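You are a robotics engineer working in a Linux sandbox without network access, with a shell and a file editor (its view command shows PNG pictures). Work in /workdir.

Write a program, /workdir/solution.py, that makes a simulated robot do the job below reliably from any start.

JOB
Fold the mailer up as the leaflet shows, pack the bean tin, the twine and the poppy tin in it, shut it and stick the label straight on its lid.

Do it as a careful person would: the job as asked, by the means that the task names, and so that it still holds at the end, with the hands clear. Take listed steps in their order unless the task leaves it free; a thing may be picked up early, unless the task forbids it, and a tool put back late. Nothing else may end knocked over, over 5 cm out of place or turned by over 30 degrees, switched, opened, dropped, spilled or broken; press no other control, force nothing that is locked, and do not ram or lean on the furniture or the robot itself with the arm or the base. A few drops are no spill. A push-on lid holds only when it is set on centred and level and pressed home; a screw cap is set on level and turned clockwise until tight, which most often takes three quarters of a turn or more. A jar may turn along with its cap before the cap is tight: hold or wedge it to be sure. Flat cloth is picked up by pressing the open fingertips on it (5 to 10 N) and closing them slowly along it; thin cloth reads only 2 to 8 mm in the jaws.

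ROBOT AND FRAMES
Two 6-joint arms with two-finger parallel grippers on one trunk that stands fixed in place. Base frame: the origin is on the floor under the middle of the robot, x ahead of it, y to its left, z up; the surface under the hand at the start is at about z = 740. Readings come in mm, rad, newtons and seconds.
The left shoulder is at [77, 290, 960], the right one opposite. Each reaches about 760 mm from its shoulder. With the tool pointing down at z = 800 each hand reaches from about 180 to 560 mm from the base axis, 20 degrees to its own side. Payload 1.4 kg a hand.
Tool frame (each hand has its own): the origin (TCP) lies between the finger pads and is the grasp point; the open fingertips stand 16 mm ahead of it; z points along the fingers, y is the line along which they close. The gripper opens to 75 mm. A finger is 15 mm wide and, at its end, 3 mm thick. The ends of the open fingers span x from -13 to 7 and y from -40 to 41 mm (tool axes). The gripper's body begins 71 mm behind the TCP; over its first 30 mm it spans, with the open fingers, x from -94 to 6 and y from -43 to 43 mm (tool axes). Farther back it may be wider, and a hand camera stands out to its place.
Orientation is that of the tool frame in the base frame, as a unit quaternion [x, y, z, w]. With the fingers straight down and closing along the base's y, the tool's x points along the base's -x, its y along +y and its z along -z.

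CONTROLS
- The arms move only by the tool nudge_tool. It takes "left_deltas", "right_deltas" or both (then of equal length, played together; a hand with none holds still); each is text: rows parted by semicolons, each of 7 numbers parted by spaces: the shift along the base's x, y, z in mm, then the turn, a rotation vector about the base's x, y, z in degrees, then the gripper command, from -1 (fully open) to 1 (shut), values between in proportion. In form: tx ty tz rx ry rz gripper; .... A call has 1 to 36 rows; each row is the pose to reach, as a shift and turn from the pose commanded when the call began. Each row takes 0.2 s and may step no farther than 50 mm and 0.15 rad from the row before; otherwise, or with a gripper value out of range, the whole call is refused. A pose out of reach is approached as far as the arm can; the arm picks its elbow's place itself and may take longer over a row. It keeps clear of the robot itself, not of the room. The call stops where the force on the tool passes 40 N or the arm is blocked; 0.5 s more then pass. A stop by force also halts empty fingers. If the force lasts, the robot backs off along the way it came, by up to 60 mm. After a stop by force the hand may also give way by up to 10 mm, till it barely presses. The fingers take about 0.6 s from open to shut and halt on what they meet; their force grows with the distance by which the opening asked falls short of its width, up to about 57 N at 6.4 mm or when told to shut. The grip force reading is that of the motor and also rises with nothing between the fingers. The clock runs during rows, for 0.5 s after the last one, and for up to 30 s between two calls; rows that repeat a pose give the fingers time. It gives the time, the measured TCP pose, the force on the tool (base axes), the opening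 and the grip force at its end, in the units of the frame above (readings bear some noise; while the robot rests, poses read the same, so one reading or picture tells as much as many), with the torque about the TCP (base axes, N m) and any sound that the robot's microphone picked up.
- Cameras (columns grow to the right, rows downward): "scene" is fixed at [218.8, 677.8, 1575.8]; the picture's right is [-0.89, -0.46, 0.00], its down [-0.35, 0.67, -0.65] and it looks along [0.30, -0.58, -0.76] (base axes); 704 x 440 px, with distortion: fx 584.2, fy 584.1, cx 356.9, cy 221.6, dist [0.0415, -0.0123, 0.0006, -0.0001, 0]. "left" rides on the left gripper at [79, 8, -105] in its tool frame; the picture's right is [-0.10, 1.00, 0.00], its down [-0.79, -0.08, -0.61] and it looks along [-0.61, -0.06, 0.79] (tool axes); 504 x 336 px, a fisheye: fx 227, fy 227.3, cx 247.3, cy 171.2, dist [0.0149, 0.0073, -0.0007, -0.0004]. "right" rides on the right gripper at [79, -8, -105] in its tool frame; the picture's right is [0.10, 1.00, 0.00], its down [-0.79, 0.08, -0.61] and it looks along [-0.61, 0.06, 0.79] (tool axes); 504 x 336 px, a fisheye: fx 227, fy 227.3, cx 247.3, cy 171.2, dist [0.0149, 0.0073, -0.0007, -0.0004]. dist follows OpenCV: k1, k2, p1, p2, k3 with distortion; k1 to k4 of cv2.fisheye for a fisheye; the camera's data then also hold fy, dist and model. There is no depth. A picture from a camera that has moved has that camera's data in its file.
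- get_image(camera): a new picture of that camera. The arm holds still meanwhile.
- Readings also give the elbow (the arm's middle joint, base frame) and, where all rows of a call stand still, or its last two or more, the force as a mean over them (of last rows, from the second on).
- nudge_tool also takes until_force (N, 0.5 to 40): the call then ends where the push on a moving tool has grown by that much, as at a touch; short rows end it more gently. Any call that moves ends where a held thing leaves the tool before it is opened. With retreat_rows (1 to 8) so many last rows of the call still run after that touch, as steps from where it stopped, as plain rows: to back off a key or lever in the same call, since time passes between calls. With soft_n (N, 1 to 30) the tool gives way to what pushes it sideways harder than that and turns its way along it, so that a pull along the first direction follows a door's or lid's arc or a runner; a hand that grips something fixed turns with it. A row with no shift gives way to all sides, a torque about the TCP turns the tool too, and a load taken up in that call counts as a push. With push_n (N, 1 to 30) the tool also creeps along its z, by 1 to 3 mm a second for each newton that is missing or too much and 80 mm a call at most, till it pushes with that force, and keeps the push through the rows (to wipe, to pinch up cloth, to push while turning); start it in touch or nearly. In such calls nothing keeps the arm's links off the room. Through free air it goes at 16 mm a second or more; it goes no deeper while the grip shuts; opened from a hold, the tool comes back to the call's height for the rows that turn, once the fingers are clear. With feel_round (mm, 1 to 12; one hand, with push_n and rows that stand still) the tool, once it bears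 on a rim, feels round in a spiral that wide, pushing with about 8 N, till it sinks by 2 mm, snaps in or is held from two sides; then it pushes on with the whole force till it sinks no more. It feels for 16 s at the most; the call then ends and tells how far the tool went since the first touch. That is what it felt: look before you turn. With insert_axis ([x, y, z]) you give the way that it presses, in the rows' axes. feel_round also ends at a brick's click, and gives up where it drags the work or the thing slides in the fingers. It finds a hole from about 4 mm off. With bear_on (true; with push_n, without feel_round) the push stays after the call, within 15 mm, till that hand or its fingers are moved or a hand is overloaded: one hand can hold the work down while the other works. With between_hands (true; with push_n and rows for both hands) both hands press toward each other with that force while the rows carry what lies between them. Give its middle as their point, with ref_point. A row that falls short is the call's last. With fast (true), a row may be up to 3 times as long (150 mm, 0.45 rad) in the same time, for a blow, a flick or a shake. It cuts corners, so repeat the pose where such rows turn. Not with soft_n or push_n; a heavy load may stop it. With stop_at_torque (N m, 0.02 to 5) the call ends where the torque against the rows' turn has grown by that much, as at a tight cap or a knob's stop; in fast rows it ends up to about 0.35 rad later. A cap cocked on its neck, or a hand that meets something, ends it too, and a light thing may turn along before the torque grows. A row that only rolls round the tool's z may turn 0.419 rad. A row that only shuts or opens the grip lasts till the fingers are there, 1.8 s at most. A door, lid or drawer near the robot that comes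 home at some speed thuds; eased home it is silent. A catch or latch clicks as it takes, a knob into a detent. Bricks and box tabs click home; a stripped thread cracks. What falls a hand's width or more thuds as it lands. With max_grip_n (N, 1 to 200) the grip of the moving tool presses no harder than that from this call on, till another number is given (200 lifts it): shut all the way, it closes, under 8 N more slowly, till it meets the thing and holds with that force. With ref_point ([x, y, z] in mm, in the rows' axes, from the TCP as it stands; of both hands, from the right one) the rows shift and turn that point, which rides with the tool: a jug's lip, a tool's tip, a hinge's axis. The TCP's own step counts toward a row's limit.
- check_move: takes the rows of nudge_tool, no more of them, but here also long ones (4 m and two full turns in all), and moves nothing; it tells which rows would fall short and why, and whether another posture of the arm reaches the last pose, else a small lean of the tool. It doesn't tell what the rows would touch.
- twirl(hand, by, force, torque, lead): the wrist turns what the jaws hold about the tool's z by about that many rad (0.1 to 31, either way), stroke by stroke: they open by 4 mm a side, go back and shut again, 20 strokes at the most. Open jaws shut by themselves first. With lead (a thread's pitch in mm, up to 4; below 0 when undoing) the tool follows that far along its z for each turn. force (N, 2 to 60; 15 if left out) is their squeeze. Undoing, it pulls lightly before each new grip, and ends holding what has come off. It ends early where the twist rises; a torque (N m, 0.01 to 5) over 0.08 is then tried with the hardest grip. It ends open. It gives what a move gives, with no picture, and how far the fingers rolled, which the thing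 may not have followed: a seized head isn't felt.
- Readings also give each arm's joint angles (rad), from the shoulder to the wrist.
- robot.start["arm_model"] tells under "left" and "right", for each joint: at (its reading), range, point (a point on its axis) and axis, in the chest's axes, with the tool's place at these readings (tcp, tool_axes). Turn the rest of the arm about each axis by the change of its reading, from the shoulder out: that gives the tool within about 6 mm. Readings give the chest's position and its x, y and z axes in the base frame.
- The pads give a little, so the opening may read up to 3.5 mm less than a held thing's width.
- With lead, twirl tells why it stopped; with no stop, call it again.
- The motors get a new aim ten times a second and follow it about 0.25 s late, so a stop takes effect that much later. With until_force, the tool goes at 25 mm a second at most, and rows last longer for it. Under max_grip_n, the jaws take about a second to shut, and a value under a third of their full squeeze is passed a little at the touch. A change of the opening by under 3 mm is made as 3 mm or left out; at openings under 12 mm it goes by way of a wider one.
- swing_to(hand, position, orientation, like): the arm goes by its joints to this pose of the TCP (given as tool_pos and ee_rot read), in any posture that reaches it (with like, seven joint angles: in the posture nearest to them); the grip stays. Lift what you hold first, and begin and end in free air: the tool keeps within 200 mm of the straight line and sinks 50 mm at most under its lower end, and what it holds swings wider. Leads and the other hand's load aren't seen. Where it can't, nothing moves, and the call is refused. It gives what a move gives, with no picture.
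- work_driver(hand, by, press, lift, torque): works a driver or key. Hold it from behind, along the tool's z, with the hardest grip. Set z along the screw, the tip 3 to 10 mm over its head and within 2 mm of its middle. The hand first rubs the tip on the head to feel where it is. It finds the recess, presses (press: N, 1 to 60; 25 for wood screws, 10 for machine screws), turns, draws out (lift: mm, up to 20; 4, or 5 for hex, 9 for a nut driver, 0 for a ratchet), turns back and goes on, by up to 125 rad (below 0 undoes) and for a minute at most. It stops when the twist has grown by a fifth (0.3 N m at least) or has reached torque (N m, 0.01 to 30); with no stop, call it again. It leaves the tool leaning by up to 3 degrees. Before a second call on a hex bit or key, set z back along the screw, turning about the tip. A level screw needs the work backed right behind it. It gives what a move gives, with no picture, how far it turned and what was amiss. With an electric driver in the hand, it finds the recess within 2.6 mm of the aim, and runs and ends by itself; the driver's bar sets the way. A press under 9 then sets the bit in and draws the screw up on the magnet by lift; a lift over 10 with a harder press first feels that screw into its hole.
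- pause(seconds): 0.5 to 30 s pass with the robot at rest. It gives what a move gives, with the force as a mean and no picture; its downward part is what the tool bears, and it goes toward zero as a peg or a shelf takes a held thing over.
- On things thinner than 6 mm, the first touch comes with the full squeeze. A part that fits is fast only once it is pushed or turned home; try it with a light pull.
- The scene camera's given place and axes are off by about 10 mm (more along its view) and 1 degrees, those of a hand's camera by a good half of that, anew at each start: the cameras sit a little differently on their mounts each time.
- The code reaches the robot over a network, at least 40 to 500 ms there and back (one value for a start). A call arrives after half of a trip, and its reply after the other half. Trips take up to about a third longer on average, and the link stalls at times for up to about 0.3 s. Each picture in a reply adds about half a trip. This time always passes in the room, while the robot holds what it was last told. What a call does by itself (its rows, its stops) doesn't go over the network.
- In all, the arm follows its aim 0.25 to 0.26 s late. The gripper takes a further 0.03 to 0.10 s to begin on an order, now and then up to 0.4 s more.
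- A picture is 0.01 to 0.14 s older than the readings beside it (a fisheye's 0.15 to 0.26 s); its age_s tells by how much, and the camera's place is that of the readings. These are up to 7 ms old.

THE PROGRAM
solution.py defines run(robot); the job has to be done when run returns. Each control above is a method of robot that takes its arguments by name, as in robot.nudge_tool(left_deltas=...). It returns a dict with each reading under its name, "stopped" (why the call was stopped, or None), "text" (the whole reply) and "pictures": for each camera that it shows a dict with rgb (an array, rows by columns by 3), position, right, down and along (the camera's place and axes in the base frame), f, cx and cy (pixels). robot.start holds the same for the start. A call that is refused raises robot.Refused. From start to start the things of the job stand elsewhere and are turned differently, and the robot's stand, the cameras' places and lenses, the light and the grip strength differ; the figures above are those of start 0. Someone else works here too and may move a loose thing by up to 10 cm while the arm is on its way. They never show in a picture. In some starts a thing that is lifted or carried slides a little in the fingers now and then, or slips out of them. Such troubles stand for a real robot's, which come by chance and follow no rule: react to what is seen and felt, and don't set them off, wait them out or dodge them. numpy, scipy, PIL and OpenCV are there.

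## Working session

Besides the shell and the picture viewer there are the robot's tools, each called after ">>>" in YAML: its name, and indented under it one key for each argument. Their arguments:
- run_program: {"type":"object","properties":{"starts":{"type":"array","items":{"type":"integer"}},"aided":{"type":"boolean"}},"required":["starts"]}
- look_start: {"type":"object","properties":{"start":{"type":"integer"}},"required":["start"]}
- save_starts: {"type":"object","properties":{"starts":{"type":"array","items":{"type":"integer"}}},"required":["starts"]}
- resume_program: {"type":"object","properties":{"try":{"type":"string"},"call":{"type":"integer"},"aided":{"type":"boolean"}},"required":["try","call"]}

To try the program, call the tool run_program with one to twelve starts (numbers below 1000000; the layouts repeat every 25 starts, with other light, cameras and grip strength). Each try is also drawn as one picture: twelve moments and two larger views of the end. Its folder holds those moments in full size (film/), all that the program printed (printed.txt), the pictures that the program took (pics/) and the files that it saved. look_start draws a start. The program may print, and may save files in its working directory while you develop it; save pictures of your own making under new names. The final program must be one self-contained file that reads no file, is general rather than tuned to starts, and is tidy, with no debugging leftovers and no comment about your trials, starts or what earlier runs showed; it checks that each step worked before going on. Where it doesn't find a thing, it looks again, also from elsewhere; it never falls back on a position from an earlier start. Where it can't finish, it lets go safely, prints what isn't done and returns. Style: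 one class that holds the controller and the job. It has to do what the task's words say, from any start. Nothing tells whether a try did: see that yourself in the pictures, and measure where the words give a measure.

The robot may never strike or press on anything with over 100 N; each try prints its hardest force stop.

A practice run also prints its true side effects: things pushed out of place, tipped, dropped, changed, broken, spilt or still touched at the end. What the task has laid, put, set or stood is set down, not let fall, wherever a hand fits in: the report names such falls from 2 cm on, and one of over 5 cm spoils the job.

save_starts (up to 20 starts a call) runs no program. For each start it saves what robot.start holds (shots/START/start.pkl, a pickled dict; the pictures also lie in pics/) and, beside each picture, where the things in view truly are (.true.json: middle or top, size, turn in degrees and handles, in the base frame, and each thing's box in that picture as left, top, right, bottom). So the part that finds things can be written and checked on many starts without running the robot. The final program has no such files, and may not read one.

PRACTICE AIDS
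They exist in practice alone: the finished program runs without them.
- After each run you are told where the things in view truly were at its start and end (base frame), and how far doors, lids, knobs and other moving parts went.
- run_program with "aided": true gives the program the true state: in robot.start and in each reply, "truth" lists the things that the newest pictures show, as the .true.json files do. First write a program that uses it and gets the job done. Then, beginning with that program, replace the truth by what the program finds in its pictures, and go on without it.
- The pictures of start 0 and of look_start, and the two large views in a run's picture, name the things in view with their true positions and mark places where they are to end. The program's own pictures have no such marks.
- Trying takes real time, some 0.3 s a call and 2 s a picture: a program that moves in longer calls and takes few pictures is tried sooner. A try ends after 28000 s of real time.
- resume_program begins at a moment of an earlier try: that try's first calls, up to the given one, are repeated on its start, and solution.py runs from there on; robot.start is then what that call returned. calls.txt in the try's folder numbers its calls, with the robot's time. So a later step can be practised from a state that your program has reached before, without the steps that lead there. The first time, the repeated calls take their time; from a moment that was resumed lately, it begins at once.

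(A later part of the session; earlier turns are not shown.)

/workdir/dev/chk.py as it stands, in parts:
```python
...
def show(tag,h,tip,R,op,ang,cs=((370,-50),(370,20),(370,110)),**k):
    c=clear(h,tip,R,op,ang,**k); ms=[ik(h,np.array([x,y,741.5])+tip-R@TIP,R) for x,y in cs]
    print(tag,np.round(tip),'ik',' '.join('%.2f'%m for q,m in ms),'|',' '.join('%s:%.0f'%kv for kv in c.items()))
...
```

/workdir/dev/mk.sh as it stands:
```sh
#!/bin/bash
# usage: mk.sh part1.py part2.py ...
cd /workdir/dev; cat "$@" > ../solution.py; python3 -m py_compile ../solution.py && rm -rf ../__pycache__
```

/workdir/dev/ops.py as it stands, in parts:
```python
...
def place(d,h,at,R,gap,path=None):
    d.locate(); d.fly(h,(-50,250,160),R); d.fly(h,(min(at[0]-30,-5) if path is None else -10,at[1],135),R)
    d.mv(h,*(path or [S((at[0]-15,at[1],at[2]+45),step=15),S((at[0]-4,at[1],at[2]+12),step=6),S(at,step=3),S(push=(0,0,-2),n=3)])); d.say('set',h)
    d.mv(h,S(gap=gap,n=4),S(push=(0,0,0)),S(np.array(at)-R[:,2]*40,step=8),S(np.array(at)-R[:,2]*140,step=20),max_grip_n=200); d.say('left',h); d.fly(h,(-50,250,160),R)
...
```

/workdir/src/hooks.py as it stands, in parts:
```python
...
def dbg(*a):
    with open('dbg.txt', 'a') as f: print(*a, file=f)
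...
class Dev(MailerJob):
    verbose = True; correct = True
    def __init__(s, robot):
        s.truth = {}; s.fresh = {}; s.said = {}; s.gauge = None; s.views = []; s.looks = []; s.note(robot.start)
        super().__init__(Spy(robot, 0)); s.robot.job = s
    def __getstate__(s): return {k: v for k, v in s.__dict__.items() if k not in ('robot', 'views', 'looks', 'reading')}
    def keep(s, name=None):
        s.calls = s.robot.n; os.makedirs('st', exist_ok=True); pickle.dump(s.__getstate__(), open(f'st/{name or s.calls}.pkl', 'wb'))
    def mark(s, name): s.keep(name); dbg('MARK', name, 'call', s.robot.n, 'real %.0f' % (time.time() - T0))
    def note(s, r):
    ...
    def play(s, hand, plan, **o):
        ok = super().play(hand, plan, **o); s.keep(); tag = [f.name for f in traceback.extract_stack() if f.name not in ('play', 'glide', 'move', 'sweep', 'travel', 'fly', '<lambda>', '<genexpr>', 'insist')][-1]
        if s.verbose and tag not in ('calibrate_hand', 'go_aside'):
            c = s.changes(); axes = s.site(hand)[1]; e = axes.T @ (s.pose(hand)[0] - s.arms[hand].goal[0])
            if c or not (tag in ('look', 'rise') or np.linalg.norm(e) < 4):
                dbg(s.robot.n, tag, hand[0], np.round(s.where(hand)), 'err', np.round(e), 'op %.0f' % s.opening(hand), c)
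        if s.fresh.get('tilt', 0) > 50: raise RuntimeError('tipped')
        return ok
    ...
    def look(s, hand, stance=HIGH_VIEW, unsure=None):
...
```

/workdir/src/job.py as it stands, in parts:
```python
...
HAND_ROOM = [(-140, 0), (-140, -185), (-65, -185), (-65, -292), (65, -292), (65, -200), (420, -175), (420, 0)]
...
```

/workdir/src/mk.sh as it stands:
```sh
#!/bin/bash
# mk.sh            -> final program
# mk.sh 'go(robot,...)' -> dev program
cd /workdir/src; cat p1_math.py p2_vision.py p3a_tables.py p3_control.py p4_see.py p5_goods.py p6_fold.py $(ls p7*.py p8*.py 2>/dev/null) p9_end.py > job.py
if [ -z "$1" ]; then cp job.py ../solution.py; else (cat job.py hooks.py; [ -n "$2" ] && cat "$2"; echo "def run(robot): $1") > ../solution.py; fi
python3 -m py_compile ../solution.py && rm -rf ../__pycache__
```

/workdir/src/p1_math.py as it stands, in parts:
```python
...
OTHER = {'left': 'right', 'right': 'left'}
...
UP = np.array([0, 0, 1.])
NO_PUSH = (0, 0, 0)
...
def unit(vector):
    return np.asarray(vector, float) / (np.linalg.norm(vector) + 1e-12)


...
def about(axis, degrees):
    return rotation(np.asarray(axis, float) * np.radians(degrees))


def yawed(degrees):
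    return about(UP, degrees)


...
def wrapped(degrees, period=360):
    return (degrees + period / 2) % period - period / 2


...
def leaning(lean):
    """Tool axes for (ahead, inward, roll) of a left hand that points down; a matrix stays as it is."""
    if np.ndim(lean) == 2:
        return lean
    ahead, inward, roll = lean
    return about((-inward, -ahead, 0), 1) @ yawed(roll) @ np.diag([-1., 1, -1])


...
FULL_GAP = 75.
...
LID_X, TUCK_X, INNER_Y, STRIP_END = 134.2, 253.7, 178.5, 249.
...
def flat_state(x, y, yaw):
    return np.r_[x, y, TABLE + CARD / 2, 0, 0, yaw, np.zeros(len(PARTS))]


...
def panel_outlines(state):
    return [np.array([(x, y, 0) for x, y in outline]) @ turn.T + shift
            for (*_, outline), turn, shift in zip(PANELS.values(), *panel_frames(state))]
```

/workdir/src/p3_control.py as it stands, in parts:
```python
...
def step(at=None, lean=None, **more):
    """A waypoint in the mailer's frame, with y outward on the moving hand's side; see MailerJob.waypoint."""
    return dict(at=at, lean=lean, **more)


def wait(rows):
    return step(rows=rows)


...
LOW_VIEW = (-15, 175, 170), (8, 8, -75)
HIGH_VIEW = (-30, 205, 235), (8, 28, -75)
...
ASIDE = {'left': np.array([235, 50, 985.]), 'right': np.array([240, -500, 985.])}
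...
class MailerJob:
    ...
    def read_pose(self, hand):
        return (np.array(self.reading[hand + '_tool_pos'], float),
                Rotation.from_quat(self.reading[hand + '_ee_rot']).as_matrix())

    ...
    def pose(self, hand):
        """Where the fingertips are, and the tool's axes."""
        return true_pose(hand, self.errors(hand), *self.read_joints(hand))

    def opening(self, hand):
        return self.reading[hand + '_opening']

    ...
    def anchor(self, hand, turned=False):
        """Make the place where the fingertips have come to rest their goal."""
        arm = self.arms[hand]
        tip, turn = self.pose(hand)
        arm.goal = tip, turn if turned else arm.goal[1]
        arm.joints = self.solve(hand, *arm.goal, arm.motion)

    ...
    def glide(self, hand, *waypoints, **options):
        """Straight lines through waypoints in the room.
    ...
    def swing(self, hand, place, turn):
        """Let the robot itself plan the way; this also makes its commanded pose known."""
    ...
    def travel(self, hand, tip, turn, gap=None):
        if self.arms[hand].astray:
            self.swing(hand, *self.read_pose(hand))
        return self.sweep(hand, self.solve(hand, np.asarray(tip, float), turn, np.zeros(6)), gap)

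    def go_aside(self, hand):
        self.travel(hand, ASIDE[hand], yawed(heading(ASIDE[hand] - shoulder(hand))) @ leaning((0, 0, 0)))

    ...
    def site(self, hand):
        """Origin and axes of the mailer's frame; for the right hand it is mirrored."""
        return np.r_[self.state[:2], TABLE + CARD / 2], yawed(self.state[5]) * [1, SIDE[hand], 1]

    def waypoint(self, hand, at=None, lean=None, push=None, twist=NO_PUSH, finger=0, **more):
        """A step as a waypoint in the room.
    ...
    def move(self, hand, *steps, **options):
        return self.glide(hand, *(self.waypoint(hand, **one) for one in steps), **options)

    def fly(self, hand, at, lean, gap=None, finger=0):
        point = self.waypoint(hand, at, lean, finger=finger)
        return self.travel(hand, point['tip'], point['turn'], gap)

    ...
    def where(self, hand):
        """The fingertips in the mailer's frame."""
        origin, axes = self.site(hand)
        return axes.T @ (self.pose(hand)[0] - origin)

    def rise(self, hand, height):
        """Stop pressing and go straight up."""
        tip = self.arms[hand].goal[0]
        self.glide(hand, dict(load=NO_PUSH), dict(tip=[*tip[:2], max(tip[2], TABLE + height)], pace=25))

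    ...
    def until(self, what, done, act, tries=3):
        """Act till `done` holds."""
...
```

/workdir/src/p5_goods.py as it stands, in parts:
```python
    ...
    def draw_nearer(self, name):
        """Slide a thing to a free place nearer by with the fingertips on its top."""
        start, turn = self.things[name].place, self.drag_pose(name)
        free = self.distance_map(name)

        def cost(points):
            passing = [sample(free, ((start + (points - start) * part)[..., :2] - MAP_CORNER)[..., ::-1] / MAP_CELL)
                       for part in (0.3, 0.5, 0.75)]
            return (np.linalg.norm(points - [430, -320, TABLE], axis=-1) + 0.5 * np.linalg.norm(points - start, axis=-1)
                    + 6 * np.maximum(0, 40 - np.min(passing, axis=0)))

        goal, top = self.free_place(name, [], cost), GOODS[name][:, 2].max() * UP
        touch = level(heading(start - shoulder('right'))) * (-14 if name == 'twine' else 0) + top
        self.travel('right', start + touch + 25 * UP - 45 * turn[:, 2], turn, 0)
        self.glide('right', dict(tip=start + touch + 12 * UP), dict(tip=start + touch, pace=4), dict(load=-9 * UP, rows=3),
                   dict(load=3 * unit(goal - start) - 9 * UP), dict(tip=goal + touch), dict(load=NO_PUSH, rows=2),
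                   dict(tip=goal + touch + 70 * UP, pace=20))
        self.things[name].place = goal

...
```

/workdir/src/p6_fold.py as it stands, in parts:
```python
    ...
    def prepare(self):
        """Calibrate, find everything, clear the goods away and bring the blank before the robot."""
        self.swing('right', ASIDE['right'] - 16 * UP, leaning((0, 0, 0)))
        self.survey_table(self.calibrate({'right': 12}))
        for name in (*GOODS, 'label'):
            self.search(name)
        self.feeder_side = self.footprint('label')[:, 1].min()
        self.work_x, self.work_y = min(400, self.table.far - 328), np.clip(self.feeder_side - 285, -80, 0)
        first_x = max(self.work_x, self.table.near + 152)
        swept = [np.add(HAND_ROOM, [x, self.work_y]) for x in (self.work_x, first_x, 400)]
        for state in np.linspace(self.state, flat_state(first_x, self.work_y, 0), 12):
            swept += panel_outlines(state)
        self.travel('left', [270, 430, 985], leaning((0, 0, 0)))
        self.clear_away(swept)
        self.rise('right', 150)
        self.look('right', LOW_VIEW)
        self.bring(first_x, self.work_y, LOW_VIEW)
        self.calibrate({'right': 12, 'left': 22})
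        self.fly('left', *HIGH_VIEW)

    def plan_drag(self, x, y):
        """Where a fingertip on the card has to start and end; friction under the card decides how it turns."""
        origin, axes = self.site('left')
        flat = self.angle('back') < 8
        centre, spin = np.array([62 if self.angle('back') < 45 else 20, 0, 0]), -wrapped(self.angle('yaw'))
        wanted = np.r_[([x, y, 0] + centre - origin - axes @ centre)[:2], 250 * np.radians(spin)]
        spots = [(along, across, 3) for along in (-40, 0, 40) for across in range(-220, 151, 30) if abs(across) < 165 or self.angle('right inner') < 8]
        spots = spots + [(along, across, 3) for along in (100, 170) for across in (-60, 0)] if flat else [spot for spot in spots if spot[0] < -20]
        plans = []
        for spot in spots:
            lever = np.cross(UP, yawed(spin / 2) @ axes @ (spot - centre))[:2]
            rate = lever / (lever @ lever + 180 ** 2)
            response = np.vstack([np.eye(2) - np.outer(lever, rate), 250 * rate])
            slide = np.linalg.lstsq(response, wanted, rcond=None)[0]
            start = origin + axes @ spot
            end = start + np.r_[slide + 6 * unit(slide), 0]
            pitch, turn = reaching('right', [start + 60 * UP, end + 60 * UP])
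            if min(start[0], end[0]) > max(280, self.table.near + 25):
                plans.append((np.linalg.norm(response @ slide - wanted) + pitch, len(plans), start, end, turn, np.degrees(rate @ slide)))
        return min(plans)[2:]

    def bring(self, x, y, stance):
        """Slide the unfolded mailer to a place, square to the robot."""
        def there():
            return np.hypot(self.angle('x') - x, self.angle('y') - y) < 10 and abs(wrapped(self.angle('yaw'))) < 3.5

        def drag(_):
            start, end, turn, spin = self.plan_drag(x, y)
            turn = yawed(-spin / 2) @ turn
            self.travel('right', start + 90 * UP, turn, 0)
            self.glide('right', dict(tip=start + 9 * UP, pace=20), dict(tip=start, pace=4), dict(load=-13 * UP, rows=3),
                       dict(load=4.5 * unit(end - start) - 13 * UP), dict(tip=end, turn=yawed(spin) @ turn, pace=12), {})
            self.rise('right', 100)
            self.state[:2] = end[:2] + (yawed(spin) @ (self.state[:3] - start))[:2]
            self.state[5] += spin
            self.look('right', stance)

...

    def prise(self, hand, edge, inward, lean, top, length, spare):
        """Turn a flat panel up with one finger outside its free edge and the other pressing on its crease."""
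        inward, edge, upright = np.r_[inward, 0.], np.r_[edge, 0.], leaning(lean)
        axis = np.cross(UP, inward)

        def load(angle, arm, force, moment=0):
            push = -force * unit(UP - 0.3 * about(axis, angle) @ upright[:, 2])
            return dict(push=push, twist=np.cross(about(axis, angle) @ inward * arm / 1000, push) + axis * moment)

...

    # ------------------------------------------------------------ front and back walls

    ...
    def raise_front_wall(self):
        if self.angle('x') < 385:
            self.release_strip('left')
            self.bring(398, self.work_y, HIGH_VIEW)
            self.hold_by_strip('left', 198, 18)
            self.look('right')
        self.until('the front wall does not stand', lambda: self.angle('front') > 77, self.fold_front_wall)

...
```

```bash
cd /workdir/src && python3 - <<'E'
s=open('p3_control.py').read()
s=s.replace("            self.swing(hand, *self.read_pose(hand))\n","            place, turn = self.read_pose(hand)\n            self.swing(hand, place + 25 * UP, turn)\n")
s=s.replace('''    def go_aside(''','''    def slide(self, hand, end, turn, press):
        """Draw what the fingertips are on along the table, pushing harder for as long as they lag."""
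        way, push = unit(end - self.arms[hand].goal[0]), 0.35 * press
        self.glide(hand, dict(load=-press * UP, rows=3))
        for _ in range(4):
            self.glide(hand, dict(load=push * way - press * UP), dict(tip=end, turn=turn, pace=12), {})
            lag = (end - self.pose(hand)[0]) @ way
            if lag < 6:
                break
            push += min(2, 0.07 * lag)
        self.anchor(hand)

    def go_aside(''')
open('p3_control.py','w').write(s)
s=open('p5_goods.py').read()
s=s.replace('''dict(tip=start + touch, pace=4), dict(load=-9 * UP, rows=3),
                   dict(load=3 * unit(goal - start) - 9 * UP), dict(tip=goal + touch), dict(load=NO_PUSH, rows=2),
                   dict(tip=goal + touch + 70 * UP, pace=20))
''','''dict(tip=start + touch, pace=4))
        self.slide('right', goal + touch, turn, 9)
        self.rise('right', 90)
''')
open('p5_goods.py','w').write(s)
s=open('p6_fold.py').read()
s=s.replace('''dict(tip=start, pace=4), dict(load=-13 * UP, rows=3),
                       dict(load=4.5 * unit(end - start) - 13 * UP), dict(tip=end, turn=yawed(spin) @ turn, pace=12), {})
''','''dict(tip=start, pace=4))
            self.slide('right', end, yawed(spin) @ turn, 11)
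''')
s=s.replace("        self.swing('right', ASIDE['right'] - 16 * UP, leaning((0, 0, 0)))\n","")
s=s.replace('''        self.work_x, self.work_y = min(400, self.table.far - 328), np.clip(self.feeder_side - 285, -80, 0)
        first_x = max(self.work_x, self.table.near + 152)
        swept = [np.add(HAND_ROOM, [x, self.work_y]) for x in (self.work_x, first_x, 400)]
        for state in np.linspace(self.state, flat_state(first_x, self.work_y, 0), 12):
''','''        self.work_x = min(400, self.table.near + 115 if self.table.near > 235 else self.table.far - 328)
        self.work_y = np.clip(self.feeder_side - 285, -60, 0)
        swept = [np.add(HAND_ROOM, [x, self.work_y]) for x in (self.work_x, 400)]
        for state in np.linspace(self.state, flat_state(self.work_x, self.work_y, 0), 12):
''').replace("self.bring(first_x, self.work_y, LOW_VIEW)","self.bring(self.work_x, self.work_y, LOW_VIEW)")
a=s.index("    def prise"); b=s.index("    # ------------------------------------------------------------ front and back")
s=s[:a]+'''    def prise(self, hand, edge, inward, lean, top, length, seat):
        """Turn a flat panel up with one finger outside its free edge and the other pressing on its crease."""
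        inward, edge, upright = np.r_[inward, 0.], np.r_[edge, 0.], leaning(lean)
        axis, half = np.cross(UP, inward), FULL_GAP / 2

        def load(angle, arm, force, moment=0):
            push = -force * unit(UP - 0.3 * about(axis, angle) @ upright[:, 2])
            return dict(push=push, twist=np.cross(about(axis, angle) @ inward * arm / 1000, push) + axis * moment)

        def turned(foot, arm, angle, **more):
            """The hand tilted about a point on its closing line, `arm` inward of its middle."""
            return step(foot - about(axis, angle) @ inward * arm, about(axis, angle) @ upright, **more)

        def tilt():
            closing = self.site(hand)[1].T @ self.pose(hand)[1][:, 1]
            return -np.degrees(np.arcsin(closing[2] * np.sign(closing @ inward)))

        def closing_line(arm):
            return self.where(hand) + about(axis, tilt()) @ inward * arm

        overhangs = self.waypoint(hand, edge)['tip'][0] < self.table.near - 4
        foot, arm, slope = (edge + inward * 70, half, -9) if overhangs else (edge - inward * 8, -half, -5)
        self.fly(hand, turned(foot, arm, slope)['at'] + 70 * UP, about(axis, slope) @ upright, FULL_GAP)
        self.move(hand, turned(foot + 22 * UP, arm, slope), turned(foot + 12 * UP, arm, slope, pace=4))
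        foot -= 0.5 * (closing_line(arm) - foot) * [1, 1, 0]
        self.move(hand, turned(foot - 3 * UP, arm, slope, pace=3))
        if not overhangs:
            for nudge in range(4):
                foot = closing_line(arm)
                short = (edge - foot) @ inward + 1.5
                if short < 0.5:
                    break
                self.move(hand, turned(foot + inward * (short + 1), arm, slope, push=(0.8 + 0.5 * nudge) * inward - 2 * UP, pace=3))
            foot, slope = closing_line(arm), tilt()
            self.anchor(hand, turned=True)
            self.move(hand, step(**load(0, -20, 12), rows=2), turned(foot, arm, seat, **load(0, 10, 20), rows=3))
        self.anchor(hand, turned=True)
        self.move(hand, step(**load(0, 22 if not overhangs else half, 20), rows=2), step(gap=52, rows=2), max_grip_n=14)
        start, gap = tilt(), self.opening(hand)
        self.anchor(hand, turned=True)
        arm = max(gap, length) - gap / 2
        foot = closing_line(arm)
        self.move(hand, turned(foot, arm, start, **load(start, 0.8 * arm, 20), gap=max(0, gap - 15)),
                  *(turned(foot, arm, angle, **load(angle, arm, 20 - angle / 11, 0.15), rows=2 if angle == 3 else 1)
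                    for angle in (3, *np.linspace(8, top, int(top / 5.5)))), wait(2), max_grip_n=12)
        self.move(hand, step(gap=FULL_GAP), max_grip_n=200)
        self.move(hand, step(push=NO_PUSH, rows=2), turned(foot + 22 * UP, arm, top - 8), turned(foot + 110 * UP, arm, 0, pace=25))

    def break_crease(self, hand, crease, edge, inward, lean, top, length):
        def act(attempt):
            self.prise(hand, edge, inward, lean, top, length, (-1, -2, 0)[attempt % 3])
            self.look(hand, LOW_VIEW, {crease: (-4, 40), **({'base': (0, 28)} if crease == 'back' else {})})

        self.until(f'the {crease} crease is not broken', lambda: self.angle(crease) > 9, act, 8)

    def break_creases(self):
        """Lift the edges off the table a little, so that a finger can get under them."""
        self.look('right', LOW_VIEW)
        self.break_crease('right', 'front', (-134.3, 40), (1, 0), (0, 24, -90), 46, 73)
        for hand in ('right', 'left'):
            self.fly(OTHER[hand], *HIGH_VIEW)
            self.break_crease(hand, hand + ' inner', (0, STRIP_END), (0, -1), (14, 0, 0), 50, 70.5)
        self.fly('left', *HIGH_VIEW)
        self.break_crease('right', 'back', (131.4, 123), (-1, 0), (0, -5, -90), 62, 70)

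'''+s[b:]
s=s.replace("            self.bring(398,","            self.bring(400,").replace("if self.angle('x') < 385:","if self.angle('x') < 378:")
open('p6_fold.py','w').write(s)
s=open('hooks.py').read()
s=s.replace("'op %.0f' % s.opening(hand), c)","'op %.0f' % s.opening(hand), *(['tilt %.1f gf %.0f' % (np.degrees(np.arcsin(s.pose(hand)[1][2, 1])), s.reading[hand + '_grip_force'])] if tag == 'prise' else []), c)")
s=s.replace("if c or not (tag in ('look', 'rise') or np.linalg.norm(e) < 4):","if c or tag in s.detail or not (tag in ('look', 'rise') or np.linalg.norm(e) < 7):").replace("verbose = True;","verbose = True; detail = ('prise',);")
open('hooks.py','w').write(s)
E
cat > show.sh <<'E'
#!/bin/bash
# show.sh RUN [from-pattern] [width]
for d in /workdir/runs/$1*; do echo == $(basename $d); sed 's/np.float64//g; s/array//g; s/\. / /g; s/\.\]/]/g; s/\[ */[/g; s/  */ /g' $d/dbg.txt | awk -v pat="${2:-.}" '$0~pat{p=1} p' | cut -c1-${3:-160}; done
E
chmod +x show.sh; ./mk.sh "go(robot,final='break_creases',limit=1200)"
```

```text
(no output)
```

>>> run_program:
  starts: [0,3]
  aided: true

```text
start 0: the program ran to its end; ended at 7 s after 5 calls; force stops 0; side effects: none; picture: runs/069_start0/film.png
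truly, at the start (base frame, mm): mailer middle [453.0, 92.0, 741.0], turned -62.0 degrees; bean tin middle [424.0, -198.0, 748.0], turned 145.0 degrees; mailer inside top [456.0, 94.0, 743.0], turned -62.0 degrees; twine middle [483.0, -294.0, 749.0], turned -147.0 degrees; poppy tin middle [308.0, -147.0, 748.0], turned -114.0 degrees; label middle [602.0, 398.0, 815.0], turned -117.0 degrees; mailer left front ear middle [309.0, 154.0, 741.0], turned to -0.0 degrees (shut 90.0, open 0.0); mailer front wall middle [367.0, 46.0, 741.0], turned to 0.0 degrees (shut 90.0, open 0.0); mailer left outer wall middle [389.0, 211.0, 741.0], turned to 0.0 degrees (shut 90.0, open 0.0); mailer left wall top middle [370.0, 246.0, 741.0], turned to 0.0 degrees (shut 90.0, open 0.0); mailer left inner wall middle [351.0, 281.0, 741.0], turned to 0.0 degrees (shut 90.0, open 0.0); mailer left back ear middle [480.0, 246.0, 741.0], turned to 0.0 degrees (shut 90.0, open 0.0); mailer right front ear middle [426.0, -62.0, 741.0], turned to -0.0 degrees (shut 90.0, open 0.0); mailer back wall middle [539.0, 139.0, 741.0], turned to -0.0 degrees (shut 90.0, open 0.0); mailer right outer wall middle [517.0, -27.0, 741.0], turned to 0.0 degrees (shut 90.0, open 0.0); mailer right wall top middle [536.0, -62.0, 741.0], turned to 0.0 degrees (shut 90.0, open 0.0)
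truly, at the end (base frame, mm): mailer middle [453.0, 92.0, 741.0], turned -62.0 degrees; bean tin middle [424.0, -198.0, 748.0], turned 145.0 degrees; mailer inside top [456.0, 94.0, 743.0], turned -62.0 degrees; twine middle [483.0, -294.0, 749.0], turned -147.0 degrees; poppy tin middle [308.0, -147.0, 748.0], turned -114.0 degrees; label middle [602.0, 398.0, 815.0], turned -117.0 degrees; mailer left front ear middle [309.0, 154.0, 741.0], turned to -0.0 degrees (shut 90.0, open 0.0); mailer front wall middle [367.0, 46.0, 741.0], turned to 0.0 degrees (shut 90.0, open 0.0); mailer left outer wall middle [389.0, 211.0, 741.0], turned to 0.0 degrees (shut 90.0, open 0.0); mailer left wall top middle [370.0, 246.0, 741.0], turned to 0.0 degrees (shut 90.0, open 0.0); mailer left inner wall middle [351.0, 281.0, 741.0], turned to 0.0 degrees (shut 90.0, open 0.0); mailer left back ear middle [480.0, 246.0, 741.0], turned to 0.0 degrees (shut 90.0, open 0.0); mailer right front ear middle [426.0, -62.0, 741.0], turned to -0.0 degrees (shut 90.0, open 0.0); mailer back wall middle [539.0, 139.0, 741.0], turned to -0.0 degrees (shut 90.0, open 0.0); mailer right outer wall middle [517.0, -27.0, 741.0], turned to 0.0 degrees (shut 90.0, open 0.0); mailer right wall top middle [536.0, -62.0, 741.0], turned to 0.0 degrees (shut 90.0, open 0.0)
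truly, parts that move: mailer left front ear turns from 90 (shut) to 0 (open) degrees: -0 at the start, -0 to -0 on the way, -0 at the end; mailer front wall turns from 90 (shut) to 0 (open) degrees: 0 at the start, 0 to 0 on the way, 0 at the end; mailer left outer wall turns from 90 (shut) to 0 (open) degrees: 0 at the start, 0 to 0 on the way, 0 at the end; mailer left wall top turns from 90 (shut) to 0 (open) degrees: 0 at the start, 0 to 0 on the way, 0 at the end; mailer left inner wall turns from 90 (shut) to 0 (open) degrees: 0 at the start, 0 to 0 on the way, 0 at the end; mailer left back ear turns from 90 (shut) to 0 (open) degrees: 0 at the start, 0 to 0 on the way, 0 at the end; mailer right front ear turns from 90 (shut) to 0 (open) degrees: -0 at the start, -0 to -0 on the way, -0 at the end; mailer back wall turns from 90 (shut) to 0 (open) degrees: -0 at the start, -0 to -0 on the way, -0 at the end
Stopped: it found no way there; nothing moved. Not done: making room, breaking the creases.

start 3: the program ran to its end; ended at 679 s after 368 calls; force stops 0; side effects: none; picture: runs/069_start3/film.png
truly, at the start (base frame, mm): mailer middle [322.0, 20.0, 741.0], turned -127.0 degrees; bean tin middle [364.0, -285.0, 748.0], turned 19.0 degrees; mailer inside top [325.0, 18.0, 743.0], turned -127.0 degrees; twine middle [456.0, -355.0, 749.0], turned 100.0 degrees; poppy tin middle [564.0, -319.0, 748.0], turned -44.0 degrees; label middle [476.0, 386.0, 815.0], turned -126.0 degrees; mailer front wall middle [244.0, 79.0, 741.0], turned to 0.0 degrees (shut 90.0, open 0.0); mailer left front ear middle [318.0, 176.0, 741.0], turned to -0.0 degrees (shut 90.0, open 0.0); mailer right front ear middle [172.0, -21.0, 741.0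], turned to -0.0 degrees (shut 90.0, open 0.0); mailer left outer wall middle [403.0, 129.0, 741.0], turned to 0.0 degrees (shut 90.0, open 0.0); mailer right outer wall middle [242.0, -88.0, 741.0], turned to -0.0 degrees (shut 90.0, open 0.0); mailer left wall top middle [426.0, 161.0, 741.0], turned to 0.0 degrees (shut 90.0, open 0.0); mailer back wall middle [401.0, -38.0, 741.0], turned to -0.0 degrees (shut 90.0, open 0.0); mailer right wall top middle [218.0, -120.0, 741.0], turned to 0.0 degrees (shut 90.0, open 0.0); mailer left back ear middle [473.0, 61.0, 741.0], turned to 0.0 degrees (shut 90.0, open 0.0); mailer left inner wall middle [450.0, 192.0, 741.0], turned to 0.0 degrees (shut 90.0, open 0.0)
truly, at the end (base frame, mm): mailer middle [355.0, -18.0, 742.0], turned -90.0 degrees; bean tin middle [380.0, -355.0, 748.0], turned -1.0 degrees; mailer inside top [359.0, -18.0, 743.0], turned -90.0 degrees; twine middle [456.0, -355.0, 749.0], turned 100.0 degrees; poppy tin middle [564.0, -319.0, 748.0], turned -44.0 degrees; label middle [476.0, 386.0, 815.0], turned -126.0 degrees; mailer right inner wall middle [354.0, -230.0, 753.0], turned to 18.1 degrees (shut 90.0, open 0.0); mailer right wall top middle [354.0, -193.0, 742.0], turned to 0.1 degrees (shut 90.0, open 0.0); mailer right outer wall middle [354.0, -153.0, 742.0], turned to 0.0 degrees (shut 90.0, open 0.0); mailer right front ear middle [259.0, -140.0, 753.0], turned to 0.1 degrees (shut 90.0, open 0.0); mailer right back ear middle [448.0, -141.0, 754.0], turned to 3.0 degrees (shut 90.0, open 0.0); mailer left inner wall middle [356.0, 194.0, 754.0], turned to 21.0 degrees (shut 90.0, open 0.0); mailer front wall middle [259.0, -17.0, 753.0], turned to 18.2 degrees (shut 90.0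, open 0.0); mailer left wall top middle [356.0, 157.0, 742.0], turned to -0.8 degrees (shut 90.0, open 0.0); mailer right lid wing middle [542.0, -133.0, 784.0], turned to 0.2 degrees (shut 90.0, open 0.0); mailer left front ear middle [260.0, 105.0, 753.0], turned to 0.0 degrees (shut 90.0, open 0.0)
truly, parts that move: mailer front wall turns from 90 (shut) to 0 (open) degrees: 0 at the start, 0 to 47.7 on the way, 18.2 at the end; mailer left front ear turns from 90 (shut) to 0 (open) degrees: -0 at the start, -0 to 0.1 on the way, 0 at the end; mailer right front ear turns from 90 (shut) to 0 (open) degrees: -0 at the start, -0 to 0.1 on the way, 0.1 at the end; mailer left outer wall turns from 90 (shut) to 0 (open) degrees: 0 at the start, 0 to 0.1 on the way, 0.1 at the end; mailer right outer wall turns from 90 (shut) to 0 (open) degrees: -0 at the start, -0 to 0.1 on the way, 0 at the end; mailer left wall top turns from 90 (shut) to 0 (open) degrees: 0 at the start, -0.8 to 0.7 on the way, -0.8 at the end; mailer back wall turns from 90 (shut) to 0 (open) degrees: -0 at the start, -0 to 65.3 on the way, 19 at the end; mailer right wall top turns from 90 (shut) to 0 (open) degrees: 0 at the start, -1.5 to 0.1 on the way, 0.1 at the end
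```

```bash
cd /workdir; src/show.sh 069 LOOK
```

```text
== 069_start0
== 069_start3
64 LOOK r 310 0.58 | off: y-2 | 
68 slide r [199 -38 -0] err [-18 48 -3] op 0 x=373 y=57 yaw=-25
69 slide r [199 -39 -0] err [-18 47 -3] op 0 
70 slide r [199 -39 -0] err [-17 46 -3] op 0 
71 slide r [207 -65 1] err [-9 20 -2] op 0 y=59
76 LOOK r 339 0.63 | off: y-2 | 
80 slide r [93 244 2] err [-27 7 -1] op 0 x=364 y=-2 yaw=-11
81 slide r [95 245 2] err [-25 8 -1] op 0 
82 slide r [106 248 2] err [-14 11 -1] op 0 y=-10
83 slide r [112 250 2] err [-8 13 -1] op 0 y=-13 yaw=-8
88 LOOK r 397 0.76 | off: | 
92 slide r [149 -40 0] err [2 8 -3] op 0 x=352 y=13 yaw=-5
93 slide r [149 -40 0] err [1 8 -3] op 0 
94 slide r [148 -40 0] err [1 7 -3] op 0 
95 slide r [146 -43 1] err [-1 4 -2] op 0 x=350 y=16
100 LOOK r 375 0.68 | off: y-2 | 
102 drag r [-32 221 3] err [8 1 0] op 0 
103 slide r [-32 220 3] err [8 -0 -0] op 0 
104 slide r [-19 234 3] err [-6 -7 -0] op 0 y=7 yaw=-2
105 slide r [-18 235 3] err [-5 -6 -0] op 0 
106 slide r [-17 235 3] err [-4 -6 -0] op 0 
107 slide r [-17 236 3] err [-4 -5 -0] op 0 y=5
108 rise r [-6 233 103] err [10 -3 4] op 0 x=352
112 LOOK r 380 0.68 | off: | 
calibrated {'left': '0.7', 'right': '0.7', 'scene': '0.1'} [350.6 5.1 -2 ] ([352.0, 0.0, 742.0], -3.0)
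 left lag [6.1 22.8 13.1 14.4 18.7 19.3] bias [0 -3.5 -1.3 -2.4 -0.2 0.7] foot [1.4 0 -3.1] cam [-2.9 0.7 12.8]
 right lag [6.2 23.1 18.8 16.4 16.9 16.8] bias [-0.3 -1.6 -1.4 -1.9 0.2 1.2] foot [-0.3 -0.2 -1.3] cam [-3.9 4.7 4.2]
195 prepare l [-30 209 242] err [-0 4 7] op 75 
MARK prepare call 195 real 282
199 LOOK r 643 0.98 | off: | 
200 prise r [-103 42 70] err [2 2 -3] op 75 tilt -4.0 gf 0 
201 prise r [-109 42 13] err [-4 2 -2] op 75 tilt -4.1 gf 0 
202 prise r [-108 42 5] err [-5 3 4] op 75 tilt -3.4 gf 0 
203 prise r [-96 43 7] err [-1 0 2] op 75 tilt -4.7 gf 0 
204 prise r [-97 51 3] err [-2 8 -2] op 75 tilt -0.9 gf 0 
205 prise r [-97 52 4] err [0 1 1] op 74 tilt 0.2 gf 10 
206 prise r [-77 52 24] err [9 -0 -6] op 57 tilt 44.4 gf 0 
207 prise r [-81 52 31] err [5 -0 0] op 74 tilt 46.3 gf 0 
208 prise r [-98 51 116] err [-1 -1 2] op 75 tilt 0.7 gf 0 
212 LOOK r 641 0.97 front=1 | off: | 
213 prise r [-105 45 67] err [0 5 -6] op 75 tilt -4.3 gf 0 
214 prise r [-107 43 14] err [-2 3 -2] op 75 tilt -4.3 gf 0 
215 prise r [-108 42 5] err [-4 3 5] op 75 tilt -4.3 gf 0 
216 prise r [-90 40 10] err [5 -1 4] op 75 tilt -5.8 gf 0 
217 prise r [-90 46 4] err [-1 6 -3] op 75 tilt -0.2 gf 0 x=350
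218 prise r [-93 46 5] err [-3 0 0] op 65 tilt -0.3 gf 2 
219 prise r [-81 46 23] err [0 -1 -11] op 51 tilt 45.6 gf 0 
220 prise r [-86 45 31] err [-5 -1 -3] op 74 tilt 48.0 gf 0 
221 prise r [-97 47 119] err [-3 0 4] op 75 tilt 0.8 gf 0 
225 LOOK r 642 0.97 front=-0 | off: | 
226 prise r [-108 42 71] err [-3 2 -2] op 75 tilt -4.1 gf 0 
227 prise r [-108 42 14] err [-3 2 -2] op 75 tilt -4.1 gf 0 
228 prise r [-107 43 5] err [-3 4 4] op 75 tilt -3.2 gf 0 
229 prise r [-92 38 10] err [3 -5 4] op 75 tilt -5.2 gf 0 
230 prise r [-93 37 4] err [-1 -1 -3] op 75 tilt 0.3 gf 0 
231 prise r [-91 38 4] err [2 1 0] op 68 tilt 0.1 gf 4 
232 prise r [-75 37 24] err [4 -1 -8] op 54 tilt 45.2 gf 0 
233 prise r [-80 36 31] err [-1 -2 -1] op 74 tilt 47.7 gf 0 
234 prise r [-94 38 116] err [-2 0 2] op 75 tilt 0.7 gf 0 
238 LOOK r 644 0.97 front=-0 | off: | 
239 prise r [-110 47 71] err [-5 7 -2] op 75 tilt -4.3 gf 0 
240 prise r [-107 43 14] err [-2 3 -2] op 75 tilt -4.3 gf 0 
241 prise r [-108 42 5] err [-4 4 5] op 75 tilt -3.7 gf 0 
242 prise r [-93 39 9] err [2 -3 4] op 75 tilt -5.1 gf 0 
243 prise r [-94 44 4] err [-1 4 -3] op 75 tilt 0.1 gf 0 
244 prise r [-93 46 4] err [1 2 1] op 52 tilt 0.1 gf 2 
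245 prise r [-79 46 19] err [-0 1 -19] op 39 tilt 45.2 gf 0 
246 prise r [-88 45 32] err [-9 -1 -6] op 74 tilt 48.9 gf 0 
247 prise r [-96 45 117] err [-3 -1 2] op 75 tilt 0.6 gf 0 y=3
251 LOOK r 640 0.97 front=-0 | off: | 
252 prise r [-107 45 70] err [-2 5 -3] op 75 tilt -4.1 gf 0 
253 prise r [-109 41 13] err [-4 1 -2] op 75 tilt -4.2 gf 0 
254 prise r [-107 42 5] err [-4 3 5] op 75 tilt -3.6 gf 0 
255 prise r [-94 40 9] err [0 -2 3] op 75 tilt -4.7 gf 0 
256 prise r [-94 46 4] err [0 5 -3] op 75 tilt 0.1 gf 0 
257 prise r [-97 46 4] err [-3 1 0] op 53 tilt -0.1 gf 4 
258 prise r [-83 46 18] err [-0 0 -20] op 37 tilt 45.1 gf 0 
259 prise r [-92 45 31] err [-9 -1 -6] op 74 tilt 48.9 gf 0 
260 prise r [-99 47 116] err [-2 1 2] op 75 tilt 0.7 gf 0 x=352 y=-3
264 LOOK r 640 0.97 front=0 | off: x+1 | 
265 prise r [-107 46 70] err [-3 6 -3] op 75 tilt -4.0 gf 0 
266 prise r [-108 44 13] err [-3 4 -3] op 75 tilt -4.1 gf 0 
267 prise r [-108 43 5] err [-4 5 5] op 75 tilt -4.1 gf 0 
268 prise r [-91 41 10] err [4 -1 4] op 75 tilt -5.6 gf 0 x=355 yaw=0
269 prise r [-92 46 4] err [-2 4 -2] op 75 tilt 0.4 gf 0 
270 prise r [-93 47 4] err [-1 1 0] op 52 tilt 0.2 gf 2 x=353
271 prise r [-78 47 18] err [1 -0 -20] op 35 tilt 45.5 gf 0 
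272 prise r [-87 46 31] err [-9 -1 -7] op 74 tilt 49.4 gf 0 
273 prise r [-96 48 118] err [-3 1 4] op 75 tilt 0.6 gf 0 y=-9
277 LOOK r 642 0.97 front=1 | off: | 
278 prise r [-107 40 73] err [-2 0 0] op 75 tilt -4.2 gf 0 
279 prise r [-109 43 13] err [-4 3 -3] op 75 tilt -4.2 gf 0 
280 prise r [-109 43 4] err [-6 4 4] op 75 tilt -2.8 gf 0 
281 prise r [-94 38 9] err [1 -5 4] op 75 tilt -4.9 gf 0 
282 prise r [-94 45 4] err [-0 6 -3] op 75 tilt -0.1 gf 0 
283 prise r [-98 46 4] err [-5 2 1] op 54 tilt 0.3 gf 3 
284 prise r [-84 45 18] err [0 -1 -19] op 37 tilt 45.1 gf 0 
285 prise r [-93 45 31] err [-8 -1 -6] op 74 tilt 48.7 gf 0 
286 prise r [-101 47 117] err [-3 0 3] op 75 tilt 0.7 gf 0 x=356 y=-13
290 LOOK r 625 0.96 front=0 | off: | 
291 prise r [-110 46 72] err [-5 6 -1] op 75 tilt -4.0 gf 0 
292 prise r [-109 42 13] err [-4 2 -3] op 75 tilt -4.2 gf 0 
293 prise r [-108 43 4] err [-5 4 4] op 75 tilt -3.3 gf 0 
294 prise r [-95 42 9] err [-0 -1 3] op 75 tilt -4.8 gf 0 
295 prise r [-100 53 2] err [-5 11 -5] op 75 tilt -1.5 gf 0 
296 prise r [-99 55 3] err [0 2 1] op 71 tilt -1.5 gf 16 
297 prise r [-83 55 29] err [5 -0 -2] op 69 tilt 45.0 gf 15 front=48
298 prise r [-84 55 30] err [4 -0 -1] op 74 tilt 45.8 gf 0 front=18
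299 prise r [-103 56 116] err [-3 1 2] op 75 tilt 0.6 gf 0 y=-15
303 LOOK r 638 0.96 front=19 | off: | 
305 prise r [-2 220 72] err [-2 -0 -1] op 75 tilt 4.6 gf 0 
306 prise r [-2 222 14] err [-2 2 -2] op 75 tilt 4.7 gf 0 
307 prise r [-2 221 3] err [-4 3 3] op 75 tilt 4.4 gf 0 
308 prise r [-5 214 2] err [-3 5 -1] op 75 tilt 3.8 gf 0 
309 prise r [-5 214 3] err [0 5 -1] op 75 tilt 3.9 gf 1 
310 prise r [-6 213 3] err [-0 4 -0] op 75 tilt 4.1 gf 0 
311 prise r [-7 208 3] err [-1 -1 -0] op 75 tilt 4.6 gf 0 y=-11
312 prise r [-8 210 0] err [-1 2 -0] op 75 tilt 1.5 gf 0 
313 prise r [-8 210 1] err [0 0 1] op 74 tilt 1.5 gf 11 
314 prise r [-8 192 26] err [-0 -5 -5] op 60 tilt -49.6 gf 0 Rinner=18
315 prise r [-7 196 31] err [0 -1 1] op 74 tilt -51.1 gf 0 
316 prise r [-9 215 113] err [-1 5 1] op 75 tilt -0.9 gf 0 
320 LOOK r 611 0.97 Rinner=16 | off: | 
321 break_creases r [-30 210 241] err [-0 5 6] op 75 
322 prise l [-1 221 72] err [-1 2 -1] op 75 tilt -4.8 gf 0 
323 prise l [-1 219 15] err [-1 -0 -0] op 75 tilt -4.8 gf 0 
324 prise l [-1 220 2] err [-1 0 2] op 75 tilt -4.8 gf 0 
325 prise l [-4 211 2] err [-3 2 -0] op 75 tilt -4.7 gf 0 
326 prise l [-5 209 2] err [-1 -0 0] op 75 tilt -5.0 gf 0 y=-13
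327 prise l [-7 209 -2] err [-2 1 -1] op 75 tilt -1.4 gf 0 
328 prise l [-7 209 -1] err [-0 -0 1] op 74 tilt -1.0 gf 11 
329 prise l [-6 193 28] err [1 -3 -1] op 66 tilt 50.9 gf 11 Linner=52
330 prise l [-6 195 30] err [1 -0 2] op 74 tilt 51.7 gf 0 Linner=21
331 prise l [-4 211 115] err [4 2 5] op 75 tilt 0.7 gf 0 x=354
335 LOOK l 658 0.98 Linner=22 | off: | 
337 prise r [100 124 69] err [-2 1 -4] op 75 tilt 5.3 gf 0 
338 prise r [102 124 17] err [-0 1 1] op 75 tilt 4.5 gf 0 
339 prise r [103 123 4] err [1 1 3] op 75 tilt 4.3 gf 0 
340 prise r [96 124 1] err [4 1 -4] op 75 tilt 3.6 gf 0 
341 prise r [95 123 1] err [4 -1 -1] op 75 tilt 3.7 gf 0 
342 prise r [95 124 0] err [4 1 -1] op 75 tilt 3.8 gf 0 
343 prise r [92 123 1] err [0 -1 -0] op 75 tilt 4.7 gf 0 
344 prise r [93 123 -1] err [1 -0 -0] op 75 tilt 1.0 gf 0 
345 prise r [93 123 -2] err [-0 -0 -1] op 74 tilt 1.6 gf 13 
346 prise r [73 123 30] err [-0 0 -2] op 60 tilt -61.8 gf 0 back=5
347 prise r [75 123 36] err [2 0 4] op 74 tilt -63.4 gf 0 
348 prise r [102 121 111] err [9 -2 2] op 75 tilt -2.3 gf 0 x=352 tilt=4
352 LOOK r 633 0.96 back=4 base=4 | off: | 
353 prise r [103 125 71] err [1 2 -2] op 75 tilt 5.1 gf 0 
354 prise r [104 124 16] err [2 1 1] op 75 tilt 4.7 gf 0 
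355 prise r [103 125 2] err [2 3 2] op 75 tilt 4.6 gf 0 
356 prise r [100 125 0] err [9 -0 -2] op 75 tilt 3.6 gf 1 
357 prise r [100 124 1] err [9 -0 -1] op 75 tilt 3.3 gf 0 
358 prise r [100 124 0] err [8 0 -1] op 75 tilt 3.1 gf 0 
359 prise r [100 124 0] err [8 0 -1] op 75 tilt 3.2 gf 2 
360 prise r [101 123 -2] err [1 -1 -1] op 75 tilt 1.7 gf 0 tilt=0
361 prise r [101 123 -2] err [0 -0 -1] op 66 tilt 2.3 gf 11 x=355 tilt=2
362 prise r [82 123 32] err [1 -0 0] op 65 tilt -62.6 gf 10 Rbe=9 back=65 tilt=0
363 prise r [83 123 36] err [2 0 4] op 74 tilt -63.7 gf 0 Rbe=3 back=18
364 prise r [113 121 111] err [12 -2 2] op 75 tilt -2.3 gf 0 
368 LOOK r 557 0.90 back=18 base=-0 | off: | 
MARK break_creases call 368 real 571
END 368 real 571
```

```bash
cd /workdir/src && python3 - <<'E'
s=open('p3_control.py').read()
s=s.replace("self.swing(hand, place + 25 * UP, turn)","self.swing(hand, place + (25 if place[2] < 940 else -25) * UP, turn)")
open('p3_control.py','w').write(s)
s=open('p6_fold.py').read()
a=s.index("        if not overhangs:\n"); b=s.index("        start, gap = tilt(), self.opening(hand)")
s=s[:a]+'''        if not overhangs:
            foot, slope = closing_line(arm) - 2 * UP, tilt()
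            foot += inward * ((edge - foot) @ inward + 2)
            self.move(hand, step(**load(0, arm, 5), rows=2))
            for push in (1.2, 2, 2.8, 3.6, 4.4):
                if (edge - closing_line(arm)) @ inward > -0.5:
                    self.move(hand, turned(foot, arm, -4.5, pace=3, push=push * inward - 5 * UP, twist=load(0, arm, 5)['twist']))
            foot, slope = closing_line(arm), tilt()
            self.anchor(hand, turned=True)
            self.move(hand, step(**load(0, -15, 12), rows=2), step(**load(0, 0, 20), rows=2))
            for _ in range(3):
                if tilt() < seat - 0.4:
                    slope += min(1.5, seat - tilt())
                    self.move(hand, turned(foot, arm, slope, rows=2))
        self.anchor(hand, turned=True)
        self.move(hand, step(**load(0, half if overhangs else 20, 20), rows=2), step(gap=52, rows=2), max_grip_n=14)
'''+s[b:]
s=s.replace("(-1, -2, 0)[attempt % 3]","(-2.9, -3.4, -2.4)[attempt % 3]")
s=s.replace('''            if min(start[0], end[0]) > max(280, self.table.near + 25):
                plans.append((np.linalg.norm(response @ slide - wanted) + pitch, len(plans), start, end, turn, np.degrees(rate @ slide)))
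        return min(plans)[2:]
''','''            state, turned = self.state.copy(), np.degrees(rate @ slide)
            state[:2], state[5] = (end + yawed(turned) @ (origin - start))[:2], state[5] + turned
            jam = max(0, np.vstack(panel_outlines(state))[:, 0].max() - self.table.far) if flat else 0
            if min(start[0], end[0]) > max(280, self.table.near + 25):
                plans.append((np.linalg.norm(response @ slide - wanted) + pitch + 3 * jam, len(plans), start, end, turn, state))
        return min(plans)[2:]
''')
s=s.replace('''            start, end, turn, spin = self.plan_drag(x, y)
''','''            start, end, turn, state = self.plan_drag(x, y)
            spin = state[5] - self.state[5]
''').replace('''            self.state[:2] = end[:2] + (yawed(spin) @ (self.state[:3] - start))[:2]
            self.state[5] += spin
''','''            self.state = state
''').replace("return np.hypot(self.angle('x') - x, self.angle('y') - y) < 10 and abs(wrapped(self.angle('yaw'))) < 3.5","return abs(self.angle('x') - x) < 9 and abs(self.angle('y') - y) < 16 and abs(wrapped(self.angle('yaw'))) < 3.5")
open('p6_fold.py','w').write(s)
E
./mk.sh "go(robot,limit=1700)"
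```

```text
(no output)
```

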